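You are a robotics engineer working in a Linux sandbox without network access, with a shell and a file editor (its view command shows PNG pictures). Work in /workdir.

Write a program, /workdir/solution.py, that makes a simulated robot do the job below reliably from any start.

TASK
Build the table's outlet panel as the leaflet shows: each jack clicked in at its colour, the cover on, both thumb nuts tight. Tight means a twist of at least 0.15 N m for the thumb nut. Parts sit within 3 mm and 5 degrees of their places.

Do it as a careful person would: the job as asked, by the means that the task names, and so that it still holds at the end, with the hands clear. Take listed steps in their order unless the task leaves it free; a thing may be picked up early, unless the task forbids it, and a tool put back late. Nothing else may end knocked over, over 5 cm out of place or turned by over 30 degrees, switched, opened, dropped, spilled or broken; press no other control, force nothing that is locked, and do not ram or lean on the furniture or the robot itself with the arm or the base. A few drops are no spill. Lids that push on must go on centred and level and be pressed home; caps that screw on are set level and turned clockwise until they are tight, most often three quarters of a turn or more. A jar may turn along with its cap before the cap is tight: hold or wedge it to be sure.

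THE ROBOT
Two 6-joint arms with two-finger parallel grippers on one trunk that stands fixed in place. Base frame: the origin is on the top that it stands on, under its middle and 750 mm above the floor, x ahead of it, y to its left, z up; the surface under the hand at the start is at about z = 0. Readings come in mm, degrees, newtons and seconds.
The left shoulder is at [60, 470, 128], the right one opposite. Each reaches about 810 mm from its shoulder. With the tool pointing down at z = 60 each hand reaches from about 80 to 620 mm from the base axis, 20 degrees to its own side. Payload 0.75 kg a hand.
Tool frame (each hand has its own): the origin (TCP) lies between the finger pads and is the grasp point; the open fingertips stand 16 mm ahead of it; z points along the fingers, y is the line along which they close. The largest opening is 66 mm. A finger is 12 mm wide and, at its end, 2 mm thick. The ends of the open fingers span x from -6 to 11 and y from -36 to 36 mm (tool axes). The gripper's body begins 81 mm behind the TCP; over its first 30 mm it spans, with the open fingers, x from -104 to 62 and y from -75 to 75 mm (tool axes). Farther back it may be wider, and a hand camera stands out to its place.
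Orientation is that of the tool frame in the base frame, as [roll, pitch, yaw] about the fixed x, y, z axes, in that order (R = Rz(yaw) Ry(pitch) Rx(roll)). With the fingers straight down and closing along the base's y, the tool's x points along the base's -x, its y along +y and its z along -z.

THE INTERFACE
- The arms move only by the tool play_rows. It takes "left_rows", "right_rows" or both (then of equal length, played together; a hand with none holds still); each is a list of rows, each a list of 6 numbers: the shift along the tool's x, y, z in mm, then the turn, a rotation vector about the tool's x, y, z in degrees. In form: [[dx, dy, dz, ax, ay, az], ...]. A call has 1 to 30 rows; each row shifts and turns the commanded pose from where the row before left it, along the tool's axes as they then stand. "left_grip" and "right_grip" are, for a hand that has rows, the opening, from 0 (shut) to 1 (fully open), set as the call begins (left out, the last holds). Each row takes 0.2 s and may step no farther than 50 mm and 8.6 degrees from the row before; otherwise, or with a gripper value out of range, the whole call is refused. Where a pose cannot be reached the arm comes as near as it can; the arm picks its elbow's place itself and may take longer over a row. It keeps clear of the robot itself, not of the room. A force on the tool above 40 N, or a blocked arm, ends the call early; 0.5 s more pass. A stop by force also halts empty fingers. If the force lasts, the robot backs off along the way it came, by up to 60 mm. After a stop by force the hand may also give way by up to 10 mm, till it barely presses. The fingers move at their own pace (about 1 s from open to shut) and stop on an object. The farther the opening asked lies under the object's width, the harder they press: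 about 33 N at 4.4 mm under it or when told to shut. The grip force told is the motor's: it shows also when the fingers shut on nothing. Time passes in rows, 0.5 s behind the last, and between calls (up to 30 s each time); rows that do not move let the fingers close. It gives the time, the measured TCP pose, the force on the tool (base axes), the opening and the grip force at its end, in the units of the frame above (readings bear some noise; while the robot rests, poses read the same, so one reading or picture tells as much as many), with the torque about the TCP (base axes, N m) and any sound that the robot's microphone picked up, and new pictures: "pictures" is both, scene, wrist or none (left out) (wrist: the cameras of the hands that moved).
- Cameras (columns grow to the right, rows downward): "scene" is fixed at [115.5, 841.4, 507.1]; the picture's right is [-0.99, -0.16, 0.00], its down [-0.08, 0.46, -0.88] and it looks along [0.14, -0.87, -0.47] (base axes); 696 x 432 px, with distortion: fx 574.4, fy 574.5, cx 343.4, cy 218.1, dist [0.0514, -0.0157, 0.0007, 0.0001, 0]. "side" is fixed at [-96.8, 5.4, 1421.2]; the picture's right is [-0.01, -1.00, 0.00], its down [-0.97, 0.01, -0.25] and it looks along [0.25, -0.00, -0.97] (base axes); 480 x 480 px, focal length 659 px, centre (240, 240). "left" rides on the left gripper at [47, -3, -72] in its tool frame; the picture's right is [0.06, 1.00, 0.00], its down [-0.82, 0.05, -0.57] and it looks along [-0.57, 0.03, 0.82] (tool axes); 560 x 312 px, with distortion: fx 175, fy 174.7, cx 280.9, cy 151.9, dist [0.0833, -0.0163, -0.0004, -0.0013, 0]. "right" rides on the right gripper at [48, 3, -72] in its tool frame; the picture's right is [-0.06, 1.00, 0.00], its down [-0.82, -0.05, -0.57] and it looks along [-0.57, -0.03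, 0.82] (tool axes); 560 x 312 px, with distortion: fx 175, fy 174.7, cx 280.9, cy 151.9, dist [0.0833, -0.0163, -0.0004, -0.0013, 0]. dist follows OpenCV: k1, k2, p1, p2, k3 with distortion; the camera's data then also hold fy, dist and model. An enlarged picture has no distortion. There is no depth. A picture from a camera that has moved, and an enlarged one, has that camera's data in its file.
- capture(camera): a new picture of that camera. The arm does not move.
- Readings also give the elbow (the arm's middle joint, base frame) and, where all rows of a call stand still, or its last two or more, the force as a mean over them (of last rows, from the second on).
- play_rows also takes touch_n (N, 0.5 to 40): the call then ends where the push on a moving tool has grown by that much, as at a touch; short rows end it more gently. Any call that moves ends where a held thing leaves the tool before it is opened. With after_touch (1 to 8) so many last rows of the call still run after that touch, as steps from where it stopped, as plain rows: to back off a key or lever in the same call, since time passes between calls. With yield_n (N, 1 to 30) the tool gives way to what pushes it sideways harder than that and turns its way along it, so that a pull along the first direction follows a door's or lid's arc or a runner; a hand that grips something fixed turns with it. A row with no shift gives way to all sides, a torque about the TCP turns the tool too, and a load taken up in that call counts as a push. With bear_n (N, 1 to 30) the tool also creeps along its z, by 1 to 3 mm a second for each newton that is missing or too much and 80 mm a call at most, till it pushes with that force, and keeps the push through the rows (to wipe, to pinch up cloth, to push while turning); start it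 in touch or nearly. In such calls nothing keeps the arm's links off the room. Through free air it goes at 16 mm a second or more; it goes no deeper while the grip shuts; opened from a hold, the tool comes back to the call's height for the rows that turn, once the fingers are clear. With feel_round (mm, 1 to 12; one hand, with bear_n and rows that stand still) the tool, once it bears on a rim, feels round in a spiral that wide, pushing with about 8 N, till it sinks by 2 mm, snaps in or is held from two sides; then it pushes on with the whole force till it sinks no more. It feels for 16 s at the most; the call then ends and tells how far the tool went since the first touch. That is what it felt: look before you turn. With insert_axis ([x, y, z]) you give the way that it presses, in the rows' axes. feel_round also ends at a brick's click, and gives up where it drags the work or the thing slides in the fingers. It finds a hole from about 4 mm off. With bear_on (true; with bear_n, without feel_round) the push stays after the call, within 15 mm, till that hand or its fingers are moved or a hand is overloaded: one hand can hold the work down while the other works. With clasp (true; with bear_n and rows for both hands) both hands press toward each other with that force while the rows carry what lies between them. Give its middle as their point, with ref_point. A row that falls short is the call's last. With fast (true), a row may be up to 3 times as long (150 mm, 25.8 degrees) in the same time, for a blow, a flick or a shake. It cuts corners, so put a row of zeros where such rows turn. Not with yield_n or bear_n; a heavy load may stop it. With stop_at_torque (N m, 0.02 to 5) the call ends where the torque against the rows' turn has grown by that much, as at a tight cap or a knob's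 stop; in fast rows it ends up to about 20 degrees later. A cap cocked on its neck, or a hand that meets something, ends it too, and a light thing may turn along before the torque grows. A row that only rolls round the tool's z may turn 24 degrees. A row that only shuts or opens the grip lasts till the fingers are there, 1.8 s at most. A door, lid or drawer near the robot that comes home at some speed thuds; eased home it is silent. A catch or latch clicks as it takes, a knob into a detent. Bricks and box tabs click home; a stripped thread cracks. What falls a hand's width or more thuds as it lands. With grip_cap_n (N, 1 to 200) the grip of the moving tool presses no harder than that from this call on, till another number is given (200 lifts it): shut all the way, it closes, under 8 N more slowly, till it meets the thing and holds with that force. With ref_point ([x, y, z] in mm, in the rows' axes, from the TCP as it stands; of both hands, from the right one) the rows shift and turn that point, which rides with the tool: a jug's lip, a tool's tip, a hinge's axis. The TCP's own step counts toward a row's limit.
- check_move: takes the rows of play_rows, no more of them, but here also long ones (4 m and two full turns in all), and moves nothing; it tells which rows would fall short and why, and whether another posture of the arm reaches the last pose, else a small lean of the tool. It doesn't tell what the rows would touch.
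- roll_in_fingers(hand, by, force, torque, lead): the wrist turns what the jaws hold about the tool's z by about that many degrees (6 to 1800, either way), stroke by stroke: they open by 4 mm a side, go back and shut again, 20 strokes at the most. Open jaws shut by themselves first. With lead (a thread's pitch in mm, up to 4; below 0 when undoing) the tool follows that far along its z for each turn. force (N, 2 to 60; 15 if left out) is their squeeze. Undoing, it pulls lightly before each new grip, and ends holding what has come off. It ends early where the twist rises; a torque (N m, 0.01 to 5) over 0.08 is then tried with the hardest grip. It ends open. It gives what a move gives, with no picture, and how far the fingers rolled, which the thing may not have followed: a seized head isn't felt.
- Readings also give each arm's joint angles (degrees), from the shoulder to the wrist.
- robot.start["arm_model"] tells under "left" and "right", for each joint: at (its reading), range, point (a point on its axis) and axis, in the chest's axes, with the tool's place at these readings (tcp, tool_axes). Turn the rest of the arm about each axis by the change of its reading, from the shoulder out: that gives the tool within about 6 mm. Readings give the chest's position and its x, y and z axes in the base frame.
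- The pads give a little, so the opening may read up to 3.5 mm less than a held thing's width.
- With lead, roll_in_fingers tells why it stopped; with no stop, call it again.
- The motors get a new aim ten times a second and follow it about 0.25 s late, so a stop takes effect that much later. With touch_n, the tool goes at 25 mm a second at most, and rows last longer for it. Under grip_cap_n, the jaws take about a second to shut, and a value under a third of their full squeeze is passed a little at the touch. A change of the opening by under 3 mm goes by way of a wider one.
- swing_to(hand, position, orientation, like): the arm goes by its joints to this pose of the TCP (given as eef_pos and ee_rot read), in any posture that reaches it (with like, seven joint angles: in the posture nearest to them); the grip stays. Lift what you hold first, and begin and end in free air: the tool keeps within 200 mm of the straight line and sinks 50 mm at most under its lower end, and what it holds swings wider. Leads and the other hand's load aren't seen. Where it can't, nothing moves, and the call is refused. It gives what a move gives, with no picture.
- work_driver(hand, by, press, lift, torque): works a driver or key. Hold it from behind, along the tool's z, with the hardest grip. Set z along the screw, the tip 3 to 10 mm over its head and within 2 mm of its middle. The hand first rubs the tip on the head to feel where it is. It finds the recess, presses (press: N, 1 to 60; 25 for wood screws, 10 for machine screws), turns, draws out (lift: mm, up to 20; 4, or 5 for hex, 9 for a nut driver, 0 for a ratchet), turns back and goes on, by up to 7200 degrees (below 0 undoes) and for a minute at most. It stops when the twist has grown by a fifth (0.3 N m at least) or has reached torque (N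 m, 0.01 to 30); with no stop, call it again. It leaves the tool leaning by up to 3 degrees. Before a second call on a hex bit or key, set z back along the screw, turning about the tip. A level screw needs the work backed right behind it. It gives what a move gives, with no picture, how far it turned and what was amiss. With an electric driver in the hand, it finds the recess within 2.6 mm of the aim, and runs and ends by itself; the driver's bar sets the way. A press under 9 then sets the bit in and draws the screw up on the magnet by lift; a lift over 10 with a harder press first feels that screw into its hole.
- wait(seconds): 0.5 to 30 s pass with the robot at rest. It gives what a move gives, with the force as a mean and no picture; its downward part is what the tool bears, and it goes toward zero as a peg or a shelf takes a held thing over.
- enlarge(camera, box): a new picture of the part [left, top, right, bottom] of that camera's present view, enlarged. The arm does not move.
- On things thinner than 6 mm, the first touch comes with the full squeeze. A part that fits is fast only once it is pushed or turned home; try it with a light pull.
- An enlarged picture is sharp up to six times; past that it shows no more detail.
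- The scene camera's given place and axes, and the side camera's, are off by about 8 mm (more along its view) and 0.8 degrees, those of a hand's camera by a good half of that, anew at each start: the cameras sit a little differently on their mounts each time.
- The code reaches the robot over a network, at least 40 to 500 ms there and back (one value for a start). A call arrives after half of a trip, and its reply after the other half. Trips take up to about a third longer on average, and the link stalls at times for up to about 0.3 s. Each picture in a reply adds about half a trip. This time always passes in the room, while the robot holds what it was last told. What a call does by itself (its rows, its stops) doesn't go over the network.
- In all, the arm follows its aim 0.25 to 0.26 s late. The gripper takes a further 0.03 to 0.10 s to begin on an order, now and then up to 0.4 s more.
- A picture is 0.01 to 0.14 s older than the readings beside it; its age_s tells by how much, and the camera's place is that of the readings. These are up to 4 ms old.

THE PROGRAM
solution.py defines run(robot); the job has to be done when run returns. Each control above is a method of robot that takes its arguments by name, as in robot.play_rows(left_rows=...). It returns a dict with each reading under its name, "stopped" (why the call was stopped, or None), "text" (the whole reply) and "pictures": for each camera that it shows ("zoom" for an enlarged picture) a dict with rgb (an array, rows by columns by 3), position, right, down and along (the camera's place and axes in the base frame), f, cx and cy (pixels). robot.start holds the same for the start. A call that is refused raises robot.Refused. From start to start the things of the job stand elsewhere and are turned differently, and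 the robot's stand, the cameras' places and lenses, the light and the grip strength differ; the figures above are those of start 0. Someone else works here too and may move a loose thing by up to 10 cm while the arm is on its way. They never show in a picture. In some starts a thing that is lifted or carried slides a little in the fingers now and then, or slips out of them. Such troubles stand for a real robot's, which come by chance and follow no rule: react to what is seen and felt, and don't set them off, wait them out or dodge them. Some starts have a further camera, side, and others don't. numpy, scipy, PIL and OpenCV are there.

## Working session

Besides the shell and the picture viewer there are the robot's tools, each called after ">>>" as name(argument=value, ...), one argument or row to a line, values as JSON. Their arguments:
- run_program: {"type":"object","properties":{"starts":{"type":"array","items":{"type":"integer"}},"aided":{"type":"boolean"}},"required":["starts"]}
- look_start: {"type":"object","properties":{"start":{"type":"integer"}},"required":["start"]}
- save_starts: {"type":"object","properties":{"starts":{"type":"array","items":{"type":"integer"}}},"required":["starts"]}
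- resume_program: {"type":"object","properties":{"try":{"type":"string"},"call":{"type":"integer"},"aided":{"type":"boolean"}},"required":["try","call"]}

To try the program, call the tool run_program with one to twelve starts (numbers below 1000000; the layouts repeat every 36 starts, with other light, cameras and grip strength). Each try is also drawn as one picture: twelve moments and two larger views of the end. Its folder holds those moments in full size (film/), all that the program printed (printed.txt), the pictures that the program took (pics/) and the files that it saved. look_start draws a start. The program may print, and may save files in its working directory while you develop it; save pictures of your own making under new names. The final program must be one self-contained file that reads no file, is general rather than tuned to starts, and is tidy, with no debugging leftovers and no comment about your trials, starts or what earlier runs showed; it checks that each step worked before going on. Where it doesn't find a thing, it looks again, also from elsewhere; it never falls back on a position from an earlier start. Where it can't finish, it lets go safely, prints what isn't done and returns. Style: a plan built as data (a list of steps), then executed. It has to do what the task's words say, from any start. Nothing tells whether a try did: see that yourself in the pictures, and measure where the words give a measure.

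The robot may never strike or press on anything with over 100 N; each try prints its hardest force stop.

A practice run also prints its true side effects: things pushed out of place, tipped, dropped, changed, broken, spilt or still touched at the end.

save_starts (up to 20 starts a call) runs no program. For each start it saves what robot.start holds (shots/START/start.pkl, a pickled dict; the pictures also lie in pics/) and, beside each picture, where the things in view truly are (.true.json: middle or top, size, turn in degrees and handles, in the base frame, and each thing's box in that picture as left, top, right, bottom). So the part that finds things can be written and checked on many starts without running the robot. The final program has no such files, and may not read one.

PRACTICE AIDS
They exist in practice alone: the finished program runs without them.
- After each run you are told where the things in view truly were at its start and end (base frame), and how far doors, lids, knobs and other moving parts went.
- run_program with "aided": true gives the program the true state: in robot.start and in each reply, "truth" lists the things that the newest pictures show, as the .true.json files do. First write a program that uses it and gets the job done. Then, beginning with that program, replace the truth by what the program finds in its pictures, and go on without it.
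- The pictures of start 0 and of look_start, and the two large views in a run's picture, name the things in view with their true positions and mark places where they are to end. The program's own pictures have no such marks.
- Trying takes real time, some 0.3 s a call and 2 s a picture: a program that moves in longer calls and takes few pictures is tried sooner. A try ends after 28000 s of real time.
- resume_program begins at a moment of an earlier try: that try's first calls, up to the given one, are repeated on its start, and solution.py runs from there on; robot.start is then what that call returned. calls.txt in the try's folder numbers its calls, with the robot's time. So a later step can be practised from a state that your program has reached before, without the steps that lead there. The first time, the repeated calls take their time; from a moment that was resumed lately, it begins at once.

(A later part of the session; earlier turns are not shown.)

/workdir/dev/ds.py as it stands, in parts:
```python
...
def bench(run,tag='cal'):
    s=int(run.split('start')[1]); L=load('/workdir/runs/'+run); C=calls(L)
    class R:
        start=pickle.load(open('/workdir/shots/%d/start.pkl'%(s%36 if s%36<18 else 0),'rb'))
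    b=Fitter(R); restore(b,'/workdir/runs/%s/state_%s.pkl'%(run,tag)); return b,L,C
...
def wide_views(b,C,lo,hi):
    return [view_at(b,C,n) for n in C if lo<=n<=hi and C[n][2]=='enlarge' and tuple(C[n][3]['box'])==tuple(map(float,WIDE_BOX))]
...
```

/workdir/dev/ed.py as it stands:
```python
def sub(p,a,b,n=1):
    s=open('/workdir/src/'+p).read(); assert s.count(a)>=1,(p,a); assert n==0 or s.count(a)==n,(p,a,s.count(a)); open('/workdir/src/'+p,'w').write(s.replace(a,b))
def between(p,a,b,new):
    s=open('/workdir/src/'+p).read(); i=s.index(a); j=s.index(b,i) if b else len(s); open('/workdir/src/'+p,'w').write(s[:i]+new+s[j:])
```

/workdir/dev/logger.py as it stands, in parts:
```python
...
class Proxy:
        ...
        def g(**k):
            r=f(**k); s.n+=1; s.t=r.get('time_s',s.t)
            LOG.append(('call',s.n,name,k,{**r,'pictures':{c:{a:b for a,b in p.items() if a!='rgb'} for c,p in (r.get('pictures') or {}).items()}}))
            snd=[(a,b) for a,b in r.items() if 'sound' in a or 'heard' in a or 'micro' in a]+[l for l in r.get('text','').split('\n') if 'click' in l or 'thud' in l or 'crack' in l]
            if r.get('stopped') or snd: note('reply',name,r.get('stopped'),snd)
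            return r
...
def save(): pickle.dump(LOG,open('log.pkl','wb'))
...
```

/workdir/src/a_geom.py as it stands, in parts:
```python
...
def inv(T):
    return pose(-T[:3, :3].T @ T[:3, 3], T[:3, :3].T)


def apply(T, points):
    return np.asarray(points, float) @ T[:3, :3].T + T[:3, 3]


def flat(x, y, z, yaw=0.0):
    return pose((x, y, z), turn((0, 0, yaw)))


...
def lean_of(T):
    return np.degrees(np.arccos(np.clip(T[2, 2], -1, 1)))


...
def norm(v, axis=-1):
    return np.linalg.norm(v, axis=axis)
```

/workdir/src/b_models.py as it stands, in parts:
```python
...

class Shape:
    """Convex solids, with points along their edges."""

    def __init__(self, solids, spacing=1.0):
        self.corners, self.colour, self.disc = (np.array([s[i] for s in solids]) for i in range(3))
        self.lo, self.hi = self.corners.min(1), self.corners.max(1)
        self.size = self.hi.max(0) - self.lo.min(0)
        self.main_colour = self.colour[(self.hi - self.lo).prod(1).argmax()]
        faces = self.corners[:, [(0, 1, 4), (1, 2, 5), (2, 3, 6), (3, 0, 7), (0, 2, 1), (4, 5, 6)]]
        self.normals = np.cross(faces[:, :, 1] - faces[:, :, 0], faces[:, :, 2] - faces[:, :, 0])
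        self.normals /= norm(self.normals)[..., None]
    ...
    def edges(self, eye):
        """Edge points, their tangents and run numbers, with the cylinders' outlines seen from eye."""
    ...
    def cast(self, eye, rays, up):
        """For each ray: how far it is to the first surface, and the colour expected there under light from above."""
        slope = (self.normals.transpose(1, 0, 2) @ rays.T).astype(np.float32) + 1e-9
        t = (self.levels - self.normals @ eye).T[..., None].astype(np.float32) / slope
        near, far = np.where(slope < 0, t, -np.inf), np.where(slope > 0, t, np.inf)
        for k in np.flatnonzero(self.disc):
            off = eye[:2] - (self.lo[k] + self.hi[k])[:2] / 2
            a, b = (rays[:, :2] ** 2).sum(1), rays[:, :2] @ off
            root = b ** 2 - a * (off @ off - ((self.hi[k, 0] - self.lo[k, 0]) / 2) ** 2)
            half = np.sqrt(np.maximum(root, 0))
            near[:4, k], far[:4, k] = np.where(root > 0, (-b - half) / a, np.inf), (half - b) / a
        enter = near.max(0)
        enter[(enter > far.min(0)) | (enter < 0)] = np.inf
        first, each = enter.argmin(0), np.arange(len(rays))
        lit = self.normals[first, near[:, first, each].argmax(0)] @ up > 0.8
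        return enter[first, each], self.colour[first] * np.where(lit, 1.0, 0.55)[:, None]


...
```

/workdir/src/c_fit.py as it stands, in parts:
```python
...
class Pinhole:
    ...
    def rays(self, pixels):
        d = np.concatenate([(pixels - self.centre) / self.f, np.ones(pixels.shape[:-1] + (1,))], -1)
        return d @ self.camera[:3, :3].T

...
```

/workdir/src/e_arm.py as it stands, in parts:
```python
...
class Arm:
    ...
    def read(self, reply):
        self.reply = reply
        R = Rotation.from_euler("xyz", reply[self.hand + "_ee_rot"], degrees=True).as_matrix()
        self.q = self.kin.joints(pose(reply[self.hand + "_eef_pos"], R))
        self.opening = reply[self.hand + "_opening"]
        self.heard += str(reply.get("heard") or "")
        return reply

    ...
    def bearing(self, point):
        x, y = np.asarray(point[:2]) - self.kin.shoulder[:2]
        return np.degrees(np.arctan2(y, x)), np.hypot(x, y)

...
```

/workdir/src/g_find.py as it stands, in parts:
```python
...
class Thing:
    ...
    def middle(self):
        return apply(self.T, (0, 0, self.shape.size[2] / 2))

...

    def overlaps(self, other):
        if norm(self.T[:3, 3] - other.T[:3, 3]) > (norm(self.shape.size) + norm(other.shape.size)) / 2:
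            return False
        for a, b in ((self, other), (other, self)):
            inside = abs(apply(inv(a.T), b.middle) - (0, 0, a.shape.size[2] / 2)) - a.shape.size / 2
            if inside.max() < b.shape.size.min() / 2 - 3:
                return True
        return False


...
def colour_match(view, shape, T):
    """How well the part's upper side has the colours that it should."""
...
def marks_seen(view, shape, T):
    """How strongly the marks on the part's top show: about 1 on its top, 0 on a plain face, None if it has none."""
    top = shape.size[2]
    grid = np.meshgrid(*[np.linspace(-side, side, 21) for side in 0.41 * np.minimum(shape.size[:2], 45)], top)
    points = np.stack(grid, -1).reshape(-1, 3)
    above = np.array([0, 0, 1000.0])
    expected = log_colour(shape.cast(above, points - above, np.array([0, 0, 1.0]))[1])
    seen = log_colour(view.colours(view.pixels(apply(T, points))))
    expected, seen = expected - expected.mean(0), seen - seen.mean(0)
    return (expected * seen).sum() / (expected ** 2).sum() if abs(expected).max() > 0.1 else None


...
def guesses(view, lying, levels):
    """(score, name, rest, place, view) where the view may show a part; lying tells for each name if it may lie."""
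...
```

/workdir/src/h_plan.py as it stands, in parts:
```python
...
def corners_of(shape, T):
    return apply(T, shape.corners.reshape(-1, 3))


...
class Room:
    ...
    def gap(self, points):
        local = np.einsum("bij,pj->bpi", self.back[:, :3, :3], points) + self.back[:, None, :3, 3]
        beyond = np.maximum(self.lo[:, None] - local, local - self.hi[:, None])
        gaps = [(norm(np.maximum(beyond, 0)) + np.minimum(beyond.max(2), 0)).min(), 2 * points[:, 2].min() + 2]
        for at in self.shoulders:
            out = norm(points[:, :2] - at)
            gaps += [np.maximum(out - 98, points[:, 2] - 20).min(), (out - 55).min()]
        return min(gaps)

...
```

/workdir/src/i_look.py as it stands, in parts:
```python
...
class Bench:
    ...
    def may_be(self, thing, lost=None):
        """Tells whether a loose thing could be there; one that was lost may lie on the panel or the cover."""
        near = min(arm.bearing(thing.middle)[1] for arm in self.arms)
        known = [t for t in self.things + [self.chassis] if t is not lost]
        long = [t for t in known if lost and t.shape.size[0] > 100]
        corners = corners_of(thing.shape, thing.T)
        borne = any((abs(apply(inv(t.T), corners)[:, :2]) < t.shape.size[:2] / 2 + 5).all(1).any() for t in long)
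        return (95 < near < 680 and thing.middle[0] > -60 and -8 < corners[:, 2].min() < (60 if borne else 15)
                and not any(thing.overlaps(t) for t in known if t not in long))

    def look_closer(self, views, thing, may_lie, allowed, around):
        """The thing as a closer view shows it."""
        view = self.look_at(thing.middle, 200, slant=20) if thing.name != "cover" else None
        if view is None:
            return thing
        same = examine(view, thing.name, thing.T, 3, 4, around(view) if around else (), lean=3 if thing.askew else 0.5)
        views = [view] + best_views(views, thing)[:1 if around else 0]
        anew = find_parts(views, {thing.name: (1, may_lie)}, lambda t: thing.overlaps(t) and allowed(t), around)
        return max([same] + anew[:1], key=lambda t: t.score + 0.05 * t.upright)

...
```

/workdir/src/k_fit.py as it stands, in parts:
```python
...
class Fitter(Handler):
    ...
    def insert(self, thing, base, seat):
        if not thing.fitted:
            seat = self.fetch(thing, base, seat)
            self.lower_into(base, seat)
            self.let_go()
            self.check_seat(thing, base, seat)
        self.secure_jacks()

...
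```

```bash
cd /workdir; cat src/k_fit.py src/z_plan.py; cat dev/t86.py; cat dev/logger.py
```

```text
# ---------------------------------------------------------------- fitting the parts

NUT_TORQUE, NUT_PITCH, NUT_SINK, NUT_GRIP, ROLL_RANGE = 0.22, 1.0, 4.7, 5.5, 155.0
NUDGES = np.array(list(product(np.linspace(-2, 2, 21), repeat=2)))


def bell(offsets, width):
    return np.exp(-0.5 * norm(offsets / width) ** 2)


class Fitter(Handler):
    """The actions of the plan. Each takes a thing, the base that it goes on, and its seat in the base's frame."""

    def __init__(self, robot):
        super().__init__(robot)
        self.jacks = []

    def sight(self, view, base, shift=1.0):
        """Measures where the panel lies in the frame of the arm that took this view."""
        below = apply(inv(self.chassis.T), self.busy.tool[:3, 3]) * (1, 1, 0)
        spread = spread_of((shift, shift, 1.5), (0.3, 0.3, shift / 4), below)
        others = self.around(view, self.chassis, *(thing for thing in self.things if thing.fitted))
        T, found, _ = fit(view, self.panel(), levelled(self.chassis.T), spread, others, searches=2 + (shift > 2))
        note("  chassis", "%.2f" % found, step_of(inv(levelled(self.chassis.T)) @ T))
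        if found < 0.4:
            raise Trouble("the chassis is not where it was")
        self.shift_panel(T)
        if base is not self.chassis:
            spread = spread_of((0.6, 0.6, 0.2), (0.2, 0.2, 0.7))
            T, found, _ = fit(view, base.shape, base.T, spread, self.around(view, base), searches=1)
            note("  base", "%.2f" % found, step_of(inv(base.T) @ T))
            base.T = T if found > 0.4 else base.T

    def offset(self, goal):
        """The held thing's pose in the frame of its goal."""
        return inv(goal) @ self.busy.tool @ inv(self.hold)

    def miss(self, goal):
        """How far the held thing's foot is at most from lying over its goal."""
        size = self.held.shape.size * (self.held.name != "nut")
        corners = np.array([(x, y, 0) for x in (-0.5, 0.5) for y in (-0.5, 0.5)]) * size
        note("  miss", step_of(self.offset(goal)))
        return abs(apply(self.offset(goal), corners) - corners)[:, :2].max()

    def line_up(self, base, seat, height, far, least, guided):
        """Brings the held thing this high over its seat, or, guided by a stud, without leaving that.

        Tells whether the pictures show it there."""
        arm, kind = self.busy, KINDS[self.held.name]
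        run, run_up = (6, 0) if guided else (max(24, kind.clear + 5 - height), RUN_UP)
        for attempt in range(7):
            arm.settle_on(raised(base.T @ seat @ self.hold, height), run, run_up=run_up)
            view = arm.picture()
            if self.feel_hold(view.together_with(far)) < least:
                return False
            self.sight(view, base)
            if self.offset(base.T @ seat)[2, 3] > height + 6:
                return False
            if self.miss(base.T @ seat) < (0.65 if height < 40 else 0.9) + 0.15 * attempt:
                return True
        return False

    def sinks(self, goal, gates):
        """Lowers the held thing gate by gate, so that it never bears hard on a rim; tells whether it passed all."""
        arm = self.busy
        for aim, limit in gates:
            arm.move(raised(goal @ self.hold, aim), 3)
            if arm.opening < self.grasp.width / 2:
                raise Trouble(f"the {self.held.name} left the fingers")
            if self.offset(goal)[2, 3] > limit:
                return False
        return True

    def goes_in(self, base, aim):
        """One try at the way in: whether the held thing got home, or None if it could not be lined up."""
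        kind = KINDS[self.held.name]
        far, near, clearest = self.hover(base.T @ aim, kind.clear + 8)
        if clearest < 0.5:
            return None
        self.sight(near, base, 2.5)
        for stage, (height, gates) in enumerate(kind.stages):
            if not self.line_up(base, aim, height, far, max(clearest - 0.25, 0.5) * (stage == 0), stage > 0):
                return None
            if not self.sinks(base.T @ aim, gates):
                return False
        return True

    def lower_into(self, base, seat, holds=lambda: True):
        """Brings the held thing down into its seat; after a miss it aims where the way in most likely is."""
        arm, name, play = self.busy, self.held.name, KINDS[self.held.name].play
        likeliest = self.dice.normal(0, 0.15 * min(self.tries, 3), 2)
        odds, blind = bell(NUDGES @ levelled(self.hold)[:2, :2] - likeliest, (0.8, 0.5)), 0
        for _ in range(8 if lean_of(self.hold) > 163 else 4):
            nudge = play * NUDGES[(bell(NUDGES[:, None] - NUDGES, 0.5) @ odds).argmax()]
            home = self.goes_in(base, seat @ pose((*nudge, 0)))
            note("down", name, nudge, step_of(self.offset(base.T @ seat)), arm.reply[arm.hand + "_force"], home)
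            if home is not None:
                odds *= 1 - 0.9 * bell(NUDGES - self.offset(base.T @ seat)[:2, 3] / play, 0.5)
            if home and holds():
                return
            arm.must(arm.lift())
            blind += home is None
            if blind == 3:
                break
        raise Trouble(f"the {name} does not go in")

    def check_seat(self, thing, base, seat):
        """Marks the thing as fitted if a picture shows it in its seat."""
        view, thing.T = self.busy.picture(), base.T @ seat
        self.sight(view, base, 2.5)
        thing.T = base.T @ seat
        self.expect(view, thing, 2.5, 2)
        off = step_of(inv(base.T @ seat) @ thing.T)
        note("SEATED", thing.name, off)
        if norm(off[:2]) > 3 or abs(off[2]) > 3.3 or norm(off[3:]) > 4.5:
            raise Trouble(f"the {thing.name} is not in its seat")
        thing.T, thing.fitted = base.T @ seat, True

    def insert(self, thing, base, seat):
        if not thing.fitted:
            seat = self.fetch(thing, base, seat)
            self.lower_into(base, seat)
            self.let_go()
            self.check_seat(thing, base, seat)
        self.secure_jacks()

    def jacks_fast(self):
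        """Whether every jack in its port was heard to click in, and none to pop out again."""
        heard = "".join(arm.heard for arm in self.arms)
        return heard.count("snap") - heard.count("pop") >= len(self.jacks)

    def push_until_click(self, T):
        """Leads the tool ever farther beyond T, so that it pushes ever harder, until no click is missing."""
        arm = self.busy
        for beyond in (0, 5, 10):
            stopped = arm.move(raised(T, -beyond), 3)
            note("push", beyond, step_of(inv(T) @ arm.tool)[:3], arm.reply[arm.hand + "_force"], arm.heard)
            if stopped or self.jacks_fast():
                break

    def press(self, thing):
        """Presses on a jack's top with both fingertips."""
        top, options = raised(inv(self.chassis.T) @ thing.T, thing.shape.size[2]), []
        for arm, heading, tilt in product(self.arms, (0, 180), range(-30, 31, 5)):
            hold = holding(heading, tilt, np.zeros(3))
            lowest = min((apply(hold, (FINGER_X + x, 0, FINGER_TIP)) for x in (-5, 5)), key=lambda p: p[2])
            T = top @ pose(-lowest * (0.7 if tilt else 0, 0, 1)) @ hold
            options.append((posture(arm, self.chassis.T @ T) + abs(tilt) / 3 + 5 * (arm is not self.busy), arm, T))
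        _, arm, T = min(options, key=lambda option: option[0])
        note("PRESS", thing.name)
        self.use(arm)
        arm.travel(arm.joints_for(raised(self.chassis.T @ T, 40)), opening=10.6)
        self.sight(arm.picture(), self.chassis, 2.5)
        for _ in range(2):
            arm.settle_on(raised(self.chassis.T @ T, 12), 20)
        self.push_until_click(raised(self.chassis.T @ T, -4))
        arm.must(arm.lift())
        arm.hold_still(3, opening=30)

    def secure_jacks(self):
        """Presses the jacks, the latest first, while a click is missing; tells whether all are then fast."""
        for jack in self.jacks[::-1]:
            if not self.jacks_fast():
                self.press(jack)
        return self.jacks_fast()

    def click_in(self, thing, base, seat):
        if not thing.fitted:
            seat = self.fetch(thing, base, seat)
            self.lower_into(base, seat)
            thing.T, thing.fitted = base.T @ seat, True
            self.jacks.append(thing)
            self.push_until_click(raised(thing.T @ self.hold, -4))
            self.let_go()
        if not (self.secure_jacks() or self.secure_jacks()):
            thing.fitted = False
            self.jacks.remove(thing)
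            raise Trouble(f"the {thing.name} did not click in")

    def twist(self):
        """Turns the held nut clockwise through the wrist's range; tells whether it resisted as a tight one does."""
        arm = self.busy
        stopped = arm.follow((np.r_[arm.wish[:5], ROLL_RANGE], 40), stop_at_torque=NUT_TORQUE)
        note("twist", arm.q[5], step_of(inv(self.chassis.T @ flat(np.sign(apply(inv(self.chassis.T), arm.tool[:3, 3])[0]) * STUD_X, 0, COVER_TOP)) @ arm.tool @ pose((0, 0, FINGER_TIP)))[:3], arm.reply[arm.hand + "_force"], arm.reply[arm.hand + "_ft_torque"][2] * 100, (stopped or "")[:60])
        return "torque" in stopped if stopped else arm.reply[arm.hand + "_ft_torque"][2] > NUT_TORQUE

    def pull(self):
        """Leads the tool a little way up; returns the force that holds it back, the joints' friction included."""
        arm = self.busy
        arm.follow((arm.joints_for(raised(arm.tool, 10), arm.q[5]), 3))
        return -arm.hold_still(3)[arm.hand + "_mean force"][2]

    def start_nut(self, thing, base, seat):
        """Sets a nut on its stud and gives it a first turn, until a light pull shows that the thread has taken it."""
        start = self.fetch(thing, base, raised(seat, STUD_TOP - COVER_TOP - NUT_SINK))
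        arm = self.busy
        start = start @ flat(0, 0, 0, arm.joints_for(base.T @ start @ self.hold)[5] + ROLL_RANGE)
        far = self.hover(base.T @ start, 20)[0]
        self.sight(far, base, 2.5)
        stud = base.T @ levelled(seat)
        seen, found, _ = fit(far, STUD, stud, spread_of((0.8, 0.8, 0.3), 0.01), searches=1)
        note("stud", "%.2f" % found, step_of(inv(stud) @ seen)[:3])
        start = pose((*(inv(stud) @ seen)[:2, 3] * 0.8 * (found > 0.45), 0)) @ start
        friction = self.pull()

        def holds():
            arm.move(raised(arm.tool_at(arm.wish), -3), 3)
            self.twist()
            wander = norm(self.offset(base.T @ start)[:2, 3])
            drag = self.pull() - friction
            note("THREAD", wander, drag, friction)
            if wander < 3.5 and drag > 3.5:
                return True
            arm.follow((np.r_[arm.joints_for(raised(arm.tool, 1))[:5], -ROLL_RANGE - 14], 40))
            if wander > 3.5:
                raise Trouble("the nut missed its stud and may sit crooked in the fingers")
            return False

        self.lower_into(base, start, holds)
        thing.T, thing.fitted = raised(base.T @ start, -NUT_PITCH), True
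        self.let_go()

    def regrip(self, thing, base, seat):
        """Takes the nut on its stud anew, with the wrist turned back; returns how high it stands above its seat."""
        arm = self.busy
        hold = holding(0, 0, (0, 0, NUT_GRIP)) @ pose((FINGER_X, 0, 0))
        hold = flat(0, 0, 0, arm.joints_for(base.T @ seat @ hold)[5] + ROLL_RANGE) @ hold
        arm.travel(arm.joints_for(raised(base.T @ seat @ hold, 50), -ROLL_RANGE), opening=36)
        for attempt in range(4):
            arm.settle_on(raised(base.T @ seat @ hold, 18), 20)
            view = arm.picture()
            self.sight(view, base, 1 if attempt else 3)
            miss = step_of(inv(raised(base.T @ seat @ hold, 18)) @ arm.tool)
            if norm(miss[:2]) < 1:
                break
        T, found, _ = fit(view, thing.shape, thing.T, spread_of((0.8, 0.8, 2), 0.3))
        height = (inv(base.T @ seat) @ T)[2, 3]
        note("regrip", attempt, miss[:3], "%.2f" % found, height)
        if found < 0.4:
            raise Trouble("the nut is not seen on its stud")
        arm.must(arm.move(base.T @ seat @ hold, 4))
        arm.hold_still(1, opening=0)
        arm.hold_still(1)
        thing.T = raised(base.T @ seat, max(height - NUT_PITCH, 0))
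        self.held, self.grasp = thing, Grasp(arm, hold, thing.shape.size[0], 36, 0)
        return height

    def tighten(self, thing, base, seat):
        """Turns a started nut stroke by stroke, until it is down and has stopped two strokes running."""
        self.use(min(self.arms, key=lambda arm: arm.bearing((base.T @ seat)[:3, 3])[1]))
        stops = 0
        for _ in range(14):
            height = self.regrip(thing, base, seat)
            stops = stops + 1 if self.twist() and height < 3.5 else 0
            self.let_go()
            if stops == 2:
                thing.T = base.T @ seat
                return
        raise Trouble("the nut does not get tight")

    def part_for(self, name, place):
        """The part of that name that already sits at this place, or else a loose one."""
        def usable():
            return [t for t in self.things if t.name == name and (not t.fitted or norm(t.T[:2, 3] - place[:2, 3]) < 10)]

        if not usable():
            self.find_all([name] + [thing.name for thing in self.things])
        if not usable():
            raise Trouble(f"the {name} was not found")
        return max(usable(), key=lambda thing: thing.fitted)

    def recover(self, thing):
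        """Frees the hand after a trouble, and finds the panel and the thing again."""
        self.free_hand()
        self.find_panel()
        if thing and (not thing.fitted or thing.name == "nut"):
            view = self.look_at(thing.middle, 200, slant=15)
            if not (view and self.relocate(view, thing, 4, 4, 0.45 if thing.fitted else 0.6 - 0.02 * self.tries)):
                self.find_again(thing)

    def screw_on(self, thing, base, seat):
        if not thing.fitted:
            self.start_nut(thing, base, seat)
        self.tighten(thing, base, seat)

    def carry_out(self, action, part, base, seat):
        base, thing = next(thing for thing in [self.chassis] + self.things if thing.name == base), None
        for self.tries in range(9):
            try:
                if self.tries:
                    self.recover(thing)
                thing = self.part_for(part, base.T @ flat(*seat))
                return action(self, thing, base, flat(*seat))
            except (Trouble, self.robot.Refused) as trouble:
                print(f"Trouble: {trouble}.")
                note("TROUBLE", trouble)
        raise Trouble(f"the {part} could not be fitted")

    def withdraw(self):
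        """Lets go of anything still held, and takes both hands well clear."""
        for action in [self.free_hand] * (self.busy is not None) + [arm.park for arm in self.arms]:
            for _ in range(2):
                try:
                    action()
                    break
                except (Trouble, self.robot.Refused) as trouble:
                    print(f"Trouble: {trouble}.")
# ---------------------------------------------------------------- the plan

Step = namedtuple("Step", "action part base seat")
PLAN = [
    Step(Fitter.insert, "barrier", "chassis", (0, 0, BAY_FLOOR)),
    Step(Fitter.insert, "mains", "chassis", (-124.4, 0, BAY_FLOOR)),
    Step(Fitter.insert, "mains", "chassis", (-76.9, 0, BAY_FLOOR)),
    Step(Fitter.insert, "fuse", "chassis", (-40.65, 0, BAY_FLOOR)),
    Step(Fitter.insert, "charger", "chassis", (-15.65, 0, BAY_FLOOR)),
    Step(Fitter.insert, "video", "chassis", (15.65, 0, BAY_FLOOR)),
    Step(Fitter.insert, "blank", "chassis", (135.65, 0, BAY_FLOOR)),
    Step(Fitter.insert, "white carrier", "chassis", (51.9, 0, BAY_FLOOR)),
    Step(Fitter.insert, "black carrier", "chassis", (99.4, 0, BAY_FLOOR)),
    Step(Fitter.click_in, "red jack", "white carrier", (-PORT_X, PORT_Y, PORT_FLOOR)),
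    Step(Fitter.click_in, "yellow jack", "white carrier", (PORT_X, PORT_Y, PORT_FLOOR)),
    Step(Fitter.click_in, "blue jack", "black carrier", (-PORT_X, PORT_Y, PORT_FLOOR)),
    Step(Fitter.click_in, "green jack", "black carrier", (PORT_X, PORT_Y, PORT_FLOOR)),
    Step(Fitter.insert, "end block", "chassis", (STUD_X, 0, BAY_FLOOR)),
    Step(Fitter.insert, "end block", "chassis", (-STUD_X, 0, BAY_FLOOR)),
    Step(Fitter.insert, "cover", "chassis", (0, 0, COVER_FOOT)),
    Step(Fitter.screw_on, "nut", "chassis", (STUD_X, 0, COVER_TOP)),
    Step(Fitter.screw_on, "nut", "chassis", (-STUD_X, 0, COVER_TOP)),
]


def run(robot):
    fitter, left_to_do = Fitter(robot), list(PLAN)
    try:
        fitter.calibrate()
        fitter.find_all([step.part for step in PLAN])
        while left_to_do:
            fitter.carry_out(*left_to_do[0])
            left_to_do.pop(0)
        print("The outlet panel is built.")
    except Exception as trouble:
        note("FAIL", traceback.format_exc()[-1500:])
        print(f"Stopped: {trouble}. Not fitted: {', '.join(step.part for step in left_to_do)}.")
    fitter.withdraw()
from ds import *
import time
b,L,C=bench('021_start9','7'); lost=[t for t in b.things if t.name=='black carrier'][0]
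V=wide_views(b,C,482,486); print([v.n for v in V]); t0=time.time()
F=find_parts(V,{lost.name:(1,True)},lambda t:b.may_be(t,lost),lambda v:b.around(v,lost)); print(time.time()-t0)
for t in F: print(t.middle,round(lean_of(t.T)),t.askew,round(t.score,2))
v=view_at(b,C,495); t0=time.time()
G=find_parts([v,V[0]],{lost.name:(1,True)},lambda t:b.may_be(t,lost) and F[0].overlaps(t),lambda v:b.around(v,lost)); print(time.time()-t0)
for t in G: print(t.middle,round(lean_of(t.T)),t.askew,round(t.score,2))
# marks at the picks
import collections
M=collections.defaultdict(list)
for run in RUNS[::2]+['021_start11']:
    L=load('/workdir/runs/'+run); C=calls(L); ns={int(l.split()[0]) for l in open('/workdir/runs/'+run+'/notes.txt') if ' over ' in l}
    last=0
    for e in L:
        if e[0]=='fit' and e[1] in ns and e[2] and e[1]>last+6 and lean_of(e[5][0])<30 and e[2]!='cover':
            last=e[1]; m=marks_seen(viewof(C,e),SHAPES[e[2]],e[5][0])
            if m is not None: M[e[2]].append(round(float(m),2))
for k,v in M.items(): print(k,sorted(v))
import pickle, time, traceback, json, glob, os
np.set_printoptions(suppress=True,linewidth=200,precision=1)
LOG=[]; NOTES=[]; PX=[None]
class Proxy:
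    def __init__(s,r): s.r=r; s.start=r.start; s.Refused=r.Refused; s.n=0; s.t=0; PX[0]=s
    def __getattr__(s,name):
        f=getattr(s.r,name)
        def g(**k):
            r=f(**k); s.n+=1; s.t=r.get('time_s',s.t)
            LOG.append(('call',s.n,name,k,{**r,'pictures':{c:{a:b for a,b in p.items() if a!='rgb'} for c,p in (r.get('pictures') or {}).items()}}))
            snd=[(a,b) for a,b in r.items() if 'sound' in a or 'heard' in a or 'micro' in a]+[l for l in r.get('text','').split('\n') if 'click' in l or 'thud' in l or 'crack' in l]
            if r.get('stopped') or snd: note('reply',name,r.get('stopped'),snd)
            return r
        return g
def note(*a):
    NOTES.append('%d %.0f '%(PX[0].n,PX[0].t)+' '.join(('%.1f'%x if isinstance(x,float) else str(x)) for x in a)); open('notes.txt','a').write(NOTES[-1]+'\n')
_fit=fit
def fit(view,shape,prior,spread,others=(),searches=2):
    r=_fit(view,shape,prior,spread,others,searches)
    nm=lambda sh:([n for n,s in SHAPES.items() if s is sh]+[None])[0]
    LOG.append(('fit',PX[0].n,nm(shape),view.camera,prior,r,spread,[(nm(s),T) for s,T in others],[(-2*s.corners[0,4:,1].max(),T) for s,T in view.fingers],searches)); return r
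def save(): pickle.dump(LOG,open('log.pkl','wb'))
NAMES={'outlet chassis':'chassis','outlet cover':'cover','barrier':'barrier','end block':'end block','mains module':'mains','fuse module':'fuse','charger module':'charger','video module':'video','blank module':'blank'}
def start_no(): return int(os.getcwd().split('start')[-1].split('_')[0])
def truth(s):
    th={}
    for f in sorted(glob.glob(f'/workdir/shots/{s%36}/pics/*.true.json'),key=lambda f:'side' not in f):
        for t in json.load(open(f))['things']: th.setdefault((t['name'],tuple(t['centre'])),t)
    out=[]; car=['white carrier','black carrier']; jk=['red jack','yellow jack','blue jack']
    for t in th.values():
        n=NAMES.get(t['name']) or (car.pop(0) if 'carrier' in t['name'] else jk.pop(0))
        out.append((n,flat(*t['centre'][:2],t['foot_top_z'][0],t['yaw']),t['tilt']))
    return out
def dump(b,tag):
    st=dict(n=PX[0].n,place=b.calibration.place,arms=[{k:v for k,v in a.__dict__.items() if k not in('robot','kin','reply')} for a in b.arms],things=[(t.name,t.T,t.fitted) for t in b.things],chassis=b.chassis.T,busy=b.arms.index(b.busy) if b.busy else None)
    pickle.dump(st,open('state_%s.pkl'%tag,'wb')); note('state',tag)
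def restore(b,path):
    st=pickle.load(open(path,'rb')); b.calibration.place=st['place']
    for a,d in zip(b.arms,st['arms']): a.__dict__.update(d)
    b.things=[]
    for n,T,f in st['things']: b.things.append(Thing(n,T)); b.things[-1].fitted=f
    b.chassis=Thing('chassis',st['chassis']); b.busy=None if st['busy'] is None else b.arms[st['busy']]
```

```bash
cd /workdir/dev; cat ds.py vis.py viewlib.py | head -120
```

```text
from vis import *
import os
cv2.setNumThreads(1)
exec(open('/workdir/src/z_plan.py').read())
_src=open('/workdir/dev/logger.py').read(); exec(_src[_src.index('def restore'):])
def bench(run,tag='cal'):
    s=int(run.split('start')[1]); L=load('/workdir/runs/'+run); C=calls(L)
    class R:
        start=pickle.load(open('/workdir/shots/%d/start.pkl'%(s%36 if s%36<18 else 0),'rb'))
    b=Fitter(R); restore(b,'/workdir/runs/%s/state_%s.pkl'%(run,tag)); return b,L,C
def view_at(b,C,n):
    m=n
    while 'left_eef_pos' not in C[m][4]: m-=1
    arm=b.arms[C[n][3]['camera']=='right']; arm.read(C[m][4])
    v=View(zoomof(C,n),arm.tool@arm.mount,[(fingers(arm.opening),arm.tool)]); v.n=n; return v
def wide_views(b,C,lo,hi):
    return [view_at(b,C,n) for n in C if lo<=n<=hi and C[n][2]=='enlarge' and tuple(C[n][3]['box'])==tuple(map(float,WIDE_BOX))]
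def first_survey(run):
    b,L,C=bench(run); n=int([l for l in open('/workdir/runs/'+run+'/notes.txt') if ' cand ' in l][0].split()[0])
    V=wide_views(b,C,0,n); V=[v for v in V if norm(v.on_plane(v.centre,20)-v.camera[:3,3])>280]
    s=int(run.split('start')[1]); tr=truth(s); off=b.chassis.T[:3,3]-tr[0][1][:3,3]; off[2]=0
    return b,C,V,[(n,pose(off)@T,t) for n,T,t in tr[1:]]
RUNS=['020_start%d'%s for s in range(6)]+['021_start%d'%s for s in range(6,15)]
import glob
note=lambda *a:None
for f in sorted(glob.glob('/workdir/src/[a-y]_*.py')): exec(compile(open(f).read().replace('self.count = len(members)','self.count = len(members); self.dbg=(keep,mean,normal)'),f,'exec'))
from viewlib import *
np.set_printoptions(suppress=True,linewidth=200,precision=2)
def campose(p): return pose(p['position'],Rotation.from_matrix(np.c_[p['right'],p['down'],p['along']]).as_matrix())
def undist(p):
    if 'dist' not in p: return p
    K=np.array([[p['f'],0,p['cx']-.5],[0,p['fy'],p['cy']-.5],[0,0,1]]); K2=K.copy(); K2[1,1]=p['f']
    q=dict(p); q['rgb']=cv2.undistort(p['rgb'],K,np.array(p['dist']),None,K2); return q
def draw(view,bodies,sc=2,img=None,col=(0,255,0),gamma=0.7):
    if img is None: img=cv2.resize((255*(view.rgb/255.)**gamma).astype(np.uint8),None,fx=sc,fy=sc,interpolation=cv2.INTER_CUBIC)
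    for k,(sh,T) in enumerate(bodies):
        e=Edges(view,sh,T,bodies[:k]+bodies[k+1:],1)
        if not e.count: continue
        s,t=e.peaks()
        for uv,n,ss,tt in zip(e.uv,e.normal,s,t):
            d=np.array([n[1],-n[0]])*2.5
            a,b=[tuple(np.round(((uv+x*d+.5)*sc-.5)*16).astype(int)) for x in(-1,1)]
            cv2.line(img,a,b,col if tt>.4 and abs(ss)<1.1 else (255,0,255),1,cv2.LINE_AA,4)
    return img
def bundle(make,p0,items,fixed=(),iters=4,sig=1.0,verbose=True):
    """items: list of [view,T,others]; make(dict)->Shape"""
    p=dict(p0); names=[k for k in p if k not in fixed]; n=len(names)
    for it in range(iters):
        sh=make(p); alt=[make({**p,k:p[k]+1e-4}) for k in names]
        H=np.eye(n)/sig**2; g=np.array([(p0[k]-p[k])/sig**2 for k in names]); back=[]; rs=[]
        for item in items:
            v,T,oth=item[:3]
            e=Edges(v,sh,T,oth,2 if it<2 else 1)
            if e.count<8: back.append(None); continue
            keep,mean,normal=e.dbg; eye=apply(inv(T),v.camera[:3,3])
            b=v.pixels(apply(T,next(sh.edges(eye))[keep]))
            Jp=[]
            for a in alt:
                pa=next(a.edges(eye))
                Jp.append(mean(((v.pixels(apply(T,pa[keep]))-b)*normal).sum(1))/1e-4)
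            Jp=np.array(Jp).T; s,t=e.peaks(); w=e.weight*t/(1+(s/(1.5 if it<2 else 1))**2)**2*4
            A=e.jacobian.T@(e.jacobian*w[:,None])+np.eye(6)*(item[3] if len(item)>3 else 1e-2); B=e.jacobian.T@(Jp*w[:,None]); a=e.jacobian.T@(w*s)
            H+=Jp.T@(Jp*w[:,None])-B.T@np.linalg.solve(A,B); g+=Jp.T@(w*s)-B.T@np.linalg.solve(A,a); back.append((A,B,a)); rs.append(np.sqrt((w*s*s).sum()/w.sum()))
        d=np.linalg.solve(H,g)
        for k,x in zip(names,d): p[k]+=x
        for item,b in zip(items,back):
            if b: item[1]=item[1]@step(np.linalg.solve(b[0],b[2]-b[1]@d))
    sd=np.sqrt(np.diag(np.linalg.inv(H)))
    if verbose: print('rms %.2f'%np.mean(rs),' '.join('%s=%.2f(%.2f)'%(k,p[k],s) for k,s in zip(names,sd)))
    return p
def darkmask(v,top=110):
    dark=cv2.GaussianBlur(v.rgb.max(2),(0,0),2)<32; dark[:top]=0
    dark=cv2.dilate(cv2.morphologyEx(dark.astype(np.uint8),cv2.MORPH_OPEN,np.ones((9,9))),np.ones((7,7))); v.free[dark>0]=0
    v.free[cv2.dilate((v.rgb.max(2)==0).astype(np.uint8),np.ones((5,5)))>0]=0
def calls(L): return {e[1]:e for e in L if e[0]=='call'}
def zoomof(C,n):
    while 'zoom' not in (C[n][4].get('pictures') or {}): n-=1
    p=C[n][4]['pictures']['zoom']; cam=C[n][3]['camera']
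    rgb=lambda p:p['rgb'] if 'rgb' in p else np.array(Image.open(p['path']).convert('RGB'))
    key=(p['path'].split('/pics')[0],cam)
    if key not in BAL: BAL[key]=np.median([white_balance(rgb(e[4]['pictures']['zoom'])) for e in [e for e in C.values() if e[2]=='enlarge' and e[3]['camera']==cam][:25]],0)
    return {**p,'rgb':rgb(p),'balance':BAL[key]}
BAL={}
import json
NAMES={'outlet chassis':'chassis','outlet cover':'cover','barrier':'barrier','end block':'end block','mains module':'mains','fuse module':'fuse','charger module':'charger','video module':'video','blank module':'blank'}
def truth(s):
    import re
    th={}
    for f in sorted(glob.glob(f'/workdir/shots/{s%36}/pics/*.true.json'),key=lambda f:'side' not in f):
        for t in json.load(open(f))['things']: th.setdefault((t['name'],tuple(t['centre'])),t)
    out=[]; car=['white carrier','black carrier']; jk=['red jack','yellow jack','blue jack']
    for t in th.values():
        n=NAMES.get(t['name']) or (car.pop(0) if 'carrier' in t['name'] else jk.pop(0))
        out.append((n,flat(*t['centre'][:2],t['foot_top_z'][0],t['yaw']),t['tilt']))
    return out
def survey(run):
    L=load(run); C=calls(L); out=[]
    for e in L:
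        if e[0]=='view' and e[1]=='survey':
            out.append((View(zoomof(C,e[2]),e[6],[(fingers(e[5]),e[7])]),e[3],e[4]))
    return L,out
def viewof(C,e): return View(zoomof(C,e[1]),e[3],[(fingers(o),T) for o,T in e[8]])
def crop(v,bodies,P,sc=2,r=110,raw=False,gamma=.7):
    im=draw(v,[] if raw else bodies,sc=sc,gamma=gamma); u=np.clip((v.pixels(P)*sc).astype(int),0,np.array(im.shape[1::-1]))
    return np.pad(im,((r,r),(r,r),(0,0)))[u[1]:u[1]+2*r,u[0]:u[0]+2*r]
def fits(run,ns,name=None):
    L=load('/workdir/runs/'+run); C=calls(L)
    return [(viewof(C,e),e) for e in L if e[0]=='fit' and e[1] in ns and e[2] and (name is None or e[2] in name)]
import pickle, glob, numpy as np, cv2
from PIL import Image
def lastrun(k=-1): return sorted(glob.glob('/workdir/runs/*'))[k]
def load(run):
    L=pickle.load(open(run+'/log.pkl','rb'))
    F=sorted(glob.glob(run+'/pics/*_zoom.png'),key=lambda f:int(f.split('/')[-1].split('_')[0]))
    for f,e in zip(F,[e for e in L if e[0]=='call' and 'zoom' in (e[4].get('pictures') or {})]): e[4]['pictures']['zoom']['path']=f
    return L
def pics(L):
    out=[]
    for e in L:
        for c,p in (e['reply'].get('pictures') or {}).items(): out.append((e['tag'],c,p,e))
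```

```bash
cd /workdir/dev; cat > t87.py <<'E'
from ds import *
import time
b,L,C=bench('021_start9','7'); lost=[t for t in b.things if t.name=='black carrier'][0]
V=wide_views(b,C,482,496); print([v.n for v in V])
ims=[cv2.resize((255*(v.rgb/255.)**.7).astype(np.uint8),None,fx=1,fy=1) for v in V[:4]]
print(ims[0].shape)
Image.fromarray(np.vstack([np.hstack(ims[:2]),np.hstack((ims+ims)[2:4])])).save('/tmp/a.png')
pool=[g for v in V[:2] for g in guesses(v,{'black carrier':True},FALL_LEVELS)]
pool.sort(key=lambda g:-g[0])
for i,(s,n,rest,place,v) in enumerate(pool):
    r=Thing(n,place@rest)
    if norm(r.middle[:2]-(414,106))<25 or i<10: print(i,round(s,2),v.n,r.middle,round(lean_of(r.T)),b.may_be(r,lost),[round(colour_match(v,r.shape,place@flat(0,0,0,a)@rest),2) for a in (0,90,180,270)])
E
python3 t87.py
```

```text
[483, 485, 487, 489, 492, 495]
(312, 560, 3)
0 0.63 483 [346.62  87.52  43.  ] 90 True [np.float32(0.68), np.float32(0.66), np.float32(0.68), np.float32(0.66)]
1 0.63 483 [347.01  87.18  41.5 ] 90 True [np.float32(0.67), np.float32(0.64), np.float32(0.66), np.float32(0.63)]
2 0.61 483 [347.71  86.57  38.8 ] 0 True [np.float32(0.49), np.float32(0.49), np.float32(0.54), np.float32(0.49)]
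3 0.61 483 [353.44  82.83  20.8 ] 0 True [np.float32(0.49), np.float32(0.55), np.float32(0.5), np.float32(0.48)]
4 0.61 483 [350.6   83.84  25.  ] 90 True [np.float32(0.72), np.float32(0.69), np.float32(0.71), np.float32(0.68)]
5 0.61 483 [353.44  82.83  20.8 ] 180 True [np.float32(0.44), np.float32(0.46), np.float32(0.44), np.float32(0.46)]
6 0.61 483 [351.01  83.48  23.5 ] 90 True [np.float32(0.69), np.float32(0.66), np.float32(0.69), np.float32(0.66)]
7 0.61 485 [348.8   84.58  20.8 ] 0 True [np.float32(0.48), np.float32(0.55), np.float32(0.54), np.float32(0.54)]
8 0.61 485 [342.38  88.55  43.  ] 90 True [np.float32(0.66), np.float32(0.67), np.float32(0.66), np.float32(0.65)]
9 0.6 485 [341.61  88.1   41.5 ] 90 True [np.float32(0.68), np.float32(0.65), np.float32(0.67), np.float32(0.64)]
46 0.38 483 [394.47 101.87  23.5 ] 90 True [np.float32(0.38), np.float32(0.35), np.float32(0.38), np.float32(0.34)]
47 0.38 483 [393.56 102.01  25.  ] 90 True [np.float32(0.37), np.float32(0.36), np.float32(0.38), np.float32(0.35)]
54 0.38 483 [392.7  103.99  65.  ] 90 True [np.float32(0.34), np.float32(0.32), np.float32(0.33), np.float32(0.33)]
62 0.38 483 [416.57 101.6   20.8 ] 0 True [np.float32(0.38), np.float32(0.3), np.float32(0.46), np.float32(0.3)]
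68 0.38 483 [416.57 103.31  20.8 ] 180 True [np.float32(0.48), np.float32(0.47), np.float32(0.48), np.float32(0.47)]
70 0.38 483 [393.76 103.84  63.5 ] 90 True [np.float32(0.34), np.float32(0.33), np.float32(0.34), np.float32(0.34)]
82 0.37 483 [413.39 102.01  25.  ] 90 True [np.float32(0.35), np.float32(0.33), np.float32(0.35), np.float32(0.34)]
87 0.37 483 [400.22 102.49  38.8 ] 180 True [np.float32(0.49), np.float32(0.48), np.float32(0.49), np.float32(0.48)]
88 0.37 483 [414.53 101.87  23.5 ] 90 True [np.float32(0.34), np.float32(0.33), np.float32(0.37), np.float32(0.33)]
99 0.36 483 [398.39 102.75  41.5 ] 90 True [np.float32(0.31), np.float32(0.33), np.float32(0.32), np.float32(0.33)]
101 0.36 483 [397.37 102.9   43.  ] 90 True [np.float32(0.3), np.float32(0.33), np.float32(0.31), np.float32(0.32)]
103 0.36 483 [400.22 102.49  38.8 ] 0 True [np.float32(0.38), np.float32(0.34), np.float32(0.36), np.float32(0.33)]
106 0.36 483 [406.33 101.6   20.8 ] 0 True [np.float32(0.32), np.float32(0.32), np.float32(0.3), np.float32(0.3)]
107 0.36 485 [389.75 103.36  25.  ] 90 True [np.float32(0.3), np.float32(0.3), np.float32(0.28), np.float32(0.29)]
108 0.36 483 [406.33 101.6   20.8 ] 180 True [np.float32(0.48), np.float32(0.48), np.float32(0.48), np.float32(0.48)]
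110 0.36 483 [392.75 107.93  60.8 ] 0 True [np.float32(0.32), np.float32(0.39), np.float32(0.3), np.float32(0.4)]
113 0.36 483 [392.75 107.93  60.8 ] 180 True [np.float32(0.45), np.float32(0.46), np.float32(0.45), np.float32(0.46)]
114 0.36 483 [409.77 104.08  38.8 ] 0 True [np.float32(0.36), np.float32(0.32), np.float32(0.44), np.float32(0.33)]
121 0.35 485 [390.96 103.1   23.5 ] 90 True [np.float32(0.28), np.float32(0.29), np.float32(0.29), np.float32(0.29)]
122 0.35 483 [406.6  104.44  43.  ] 90 True [np.float32(0.37), np.float32(0.35), np.float32(0.38), np.float32(0.34)]
129 0.35 485 [394.79 102.65  20.8 ] 0 True [np.float32(0.44), np.float32(0.32), np.float32(0.39), np.float32(0.31)]
146 0.34 485 [393.15 102.65  20.8 ] 180 True [np.float32(0.45), np.float32(0.43), np.float32(0.45), np.float32(0.43)]
149 0.34 483 [390.98  99.89  20.8 ] 0 True [np.float32(0.46), np.float32(0.36), np.float32(0.49), np.float32(0.38)]
150 0.34 483 [407.73 104.31  41.5 ] 90 True [np.float32(0.37), np.float32(0.34), np.float32(0.38), np.float32(0.33)]
154 0.34 483 [390.98  99.89  20.8 ] 180 True [np.float32(0.38), np.float32(0.37), np.float32(0.38), np.float32(0.37)]
161 0.33 485 [413.63 119.28  25.  ] 90 True [np.float32(0.36), np.float32(0.36), np.float32(0.37), np.float32(0.35)]
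172 0.33 483 [415.05 120.19  25.  ] 90 True [np.float32(0.38), np.float32(0.33), np.float32(0.39), np.float32(0.34)]
```

View /tmp/a.png

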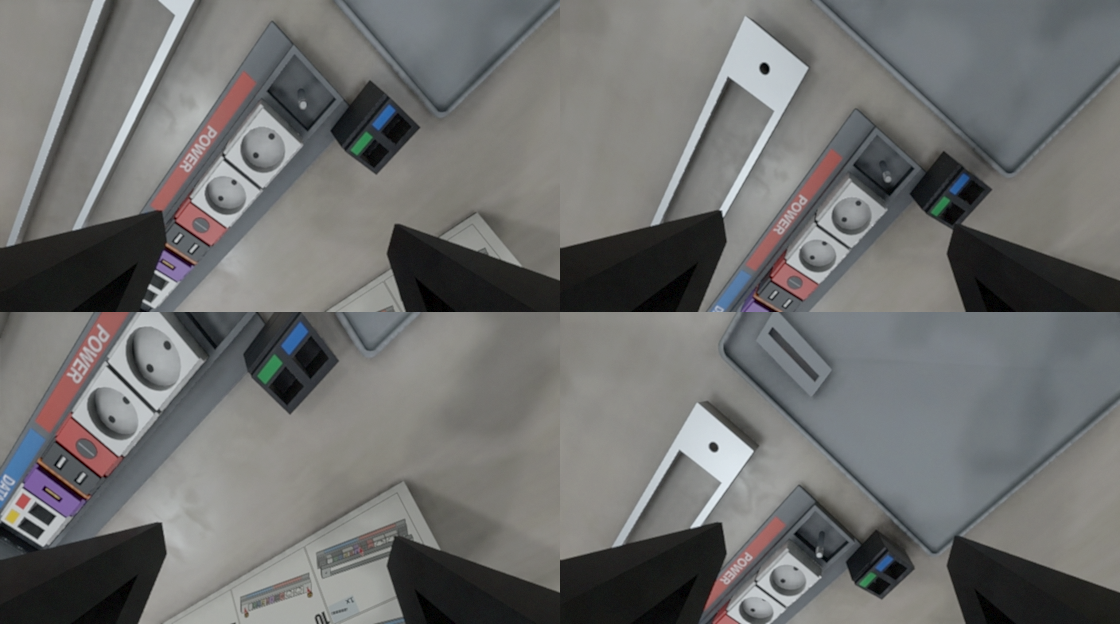

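```bash
cd /workdir/dev; cat ed.py; cat > /tmp/e1.py <<'E'
import sys; sys.path.insert(0,'/workdir/dev')
from ed import *
sub('b_models','''class Shape:
    """Convex solids, with points along their edges."""
''','''def gap_to_boxes(points, lo, hi):
    """The least distance of the points from the boxes; negative where they are inside."""
    beyond = np.maximum(lo[:, None] - points, points - hi[:, None])
    return (norm(np.maximum(beyond, 0)) + np.minimum(beyond.max(2), 0)).min()


class Shape:
    """Convex solids, with points along their edges."""
''')
sub('b_models','a, b = (rays[:, :2] ** 2).sum(1), rays[:, :2] @ off','a, b = (rays[:, :2] ** 2).sum(1) + 1e-12, rays[:, :2] @ off')
sub('h_plan','''        beyond = np.maximum(self.lo[:, None] - local, local - self.hi[:, None])
        gaps = [(norm(np.maximum(beyond, 0)) + np.minimum(beyond.max(2), 0)).min(), 2 * points[:, 2].min() + 2]
''','''        gaps = [gap_to_boxes(local, self.lo, self.hi), 2 * points[:, 2].min() + 2]
''')
sub('g_find','''    def overlaps(self, other):
        if norm(self.T[:3, 3] - other.T[:3, 3]) > (norm(self.shape.size) + norm(other.shape.size)) / 2:
            return False
''','''    def near(self, other):
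        return norm(self.middle - other.middle) < (norm(self.shape.size) + norm(other.shape.size)) / 2

    def gap(self, other):
        return min(gap_to_boxes(apply(inv(a.T) @ b.T, b.shape.points[::3]), a.shape.lo, a.shape.hi)
                   for a, b in ((self, other), (other, self)))

    def overlaps(self, other):
        if not self.near(other):
            return False
''')
sub('g_find','''    return (expected * seen).sum() / (expected ** 2).sum() if abs(expected).max() > 0.1 else None''','''    marked = abs(expected).max() > 0.1 and shape.size.min() > 10
    return (expected * seen).sum() / (expected ** 2).sum() if marked else None''')
between('i_look','''        """Tells whether a loose thing could be there; one''','''    def look_closer''','''        """Tells whether a loose thing could be there; one that was lost may lie on or against other things."""
        if not (95 < min(arm.bearing(thing.middle)[1] for arm in self.arms) < 680 and thing.middle[0] > -60):
            return False
        known = [t for t in self.things + [self.chassis] if t is not lost and t.near(thing)]
        foot = corners_of(thing.shape, thing.T)[:, 2].min()
        if lost:
            return abs(min([foot - 2.5] + [thing.gap(t) for t in known])) < 8
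        return -8 < foot < 15 and not any(thing.overlaps(t) for t in known)

''')
E
python3 /tmp/e1.py; sed -n '/def may_be/,/def identify/p' ../src/i_look.py; python3 - <<'E'
s=open('t86.py').read()
open('t86a.py','w').write(s[:s.index('# marks')])
E
python3 t86a.py
```

```text
def sub(p,a,b,n=1):
    s=open('/workdir/src/'+p).read(); assert s.count(a)>=1,(p,a); assert n==0 or s.count(a)==n,(p,a,s.count(a)); open('/workdir/src/'+p,'w').write(s.replace(a,b))
def between(p,a,b,new):
    s=open('/workdir/src/'+p).read(); i=s.index(a); j=s.index(b,i) if b else len(s); open('/workdir/src/'+p,'w').write(s[:i]+new+s[j:])
    def may_be(self, thing, lost=None):
        """Tells whether a loose thing could be there; one that was lost may lie on the panel or the cover."""
        near = min(arm.bearing(thing.middle)[1] for arm in self.arms)
        known = [t for t in self.things + [self.chassis] if t is not lost]
        long = [t for t in known if lost and t.shape.size[0] > 100]
        corners = corners_of(thing.shape, thing.T)
        borne = any((abs(apply(inv(t.T), corners)[:, :2]) < t.shape.size[:2] / 2 + 5).all(1).any() for t in long)
        return (95 < near < 680 and thing.middle[0] > -60 and -8 < corners[:, 2].min() < (60 if borne else 15)
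                and not any(thing.overlaps(t) for t in known if t not in long))

    def look_closer(self, views, thing, may_lie, allowed, around):
        """The thing as a closer view shows it."""
        view = self.look_at(thing.middle, 200, slant=20) if thing.name != "cover" else None
        if view is None:
            return thing
        same = examine(view, thing.name, thing.T, 3, 4, around(view) if around else (), lean=3 if thing.askew else 0.5)
        views = [view] + best_views(views, thing)[:1 if around else 0]
        anew = find_parts(views, {thing.name: (1, may_lie)}, lambda t: thing.overlaps(t) and allowed(t), around)
        return max([same] + anew[:1], key=lambda t: t.score + 0.05 * t.upright)

    def identify(self, views, wanted, lost=None):
[483, 485]
58.61534404754639
[331.91  90.03  59.94] 87 True 0.7
56.407310485839844
[349.57  87.2   26.06] 89 False 0.68
[343.98  93.38  65.88] 90 False 0.4Traceback (most recent call last):
  File "/tmp/e1.py", line 3, in <module>
    sub('b_models','''class Shape:
    ~~~^^^^^^^^^^^^^^^^^^^^^^^^^^^
        """Convex solids, with points along their edges."""
        ^^^^^^^^^^^^^^^^^^^^^^^^^^^^^^^^^^^^^^^^^^^^^^^^^^^
    ...<7 lines>...
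        """Convex solids, with points along their edges."""
        ^^^^^^^^^^^^^^^^^^^^^^^^^^^^^^^^^^^^^^^^^^^^^^^^^^^
    ''')
    ^^^^
  File "/workdir/dev/ed.py", line 2, in sub
    s=open('/workdir/src/'+p).read(); assert s.count(a)>=1,(p,a); assert n==0 or s.count(a)==n,(p,a,s.count(a)); open('/workdir/src/'+p,'w').write(s.replace(a,b))
      ~~~~^^^^^^^^^^^^^^^^^^^
FileNotFoundError: [Errno 2] No such file or directory: '/workdir/src/b_models'
```

```bash
cd /workdir/dev; sed -i "s#^def sub(p,a,b,n=1):#def sub(p,a,b,n=1):\n    p=p if p.endswith('.py') else p+'.py'#; s#^def between(p,a,b,new):#def between(p,a,b,new):\n    p=p if p.endswith('.py') else p+'.py'#" ed.py; python3 /tmp/e1.py && python3 t86a.py
```

```text
[483, 485]
75.17777609825134
[331.91  90.03  59.94] 87 True 0.7
[414.53 102.04  21.06] 155 True 0.56
44.58792161941528
[349.57  87.2   26.06] 89 False 0.68
[342.76  83.89  71.38] 91 True 0.43
```

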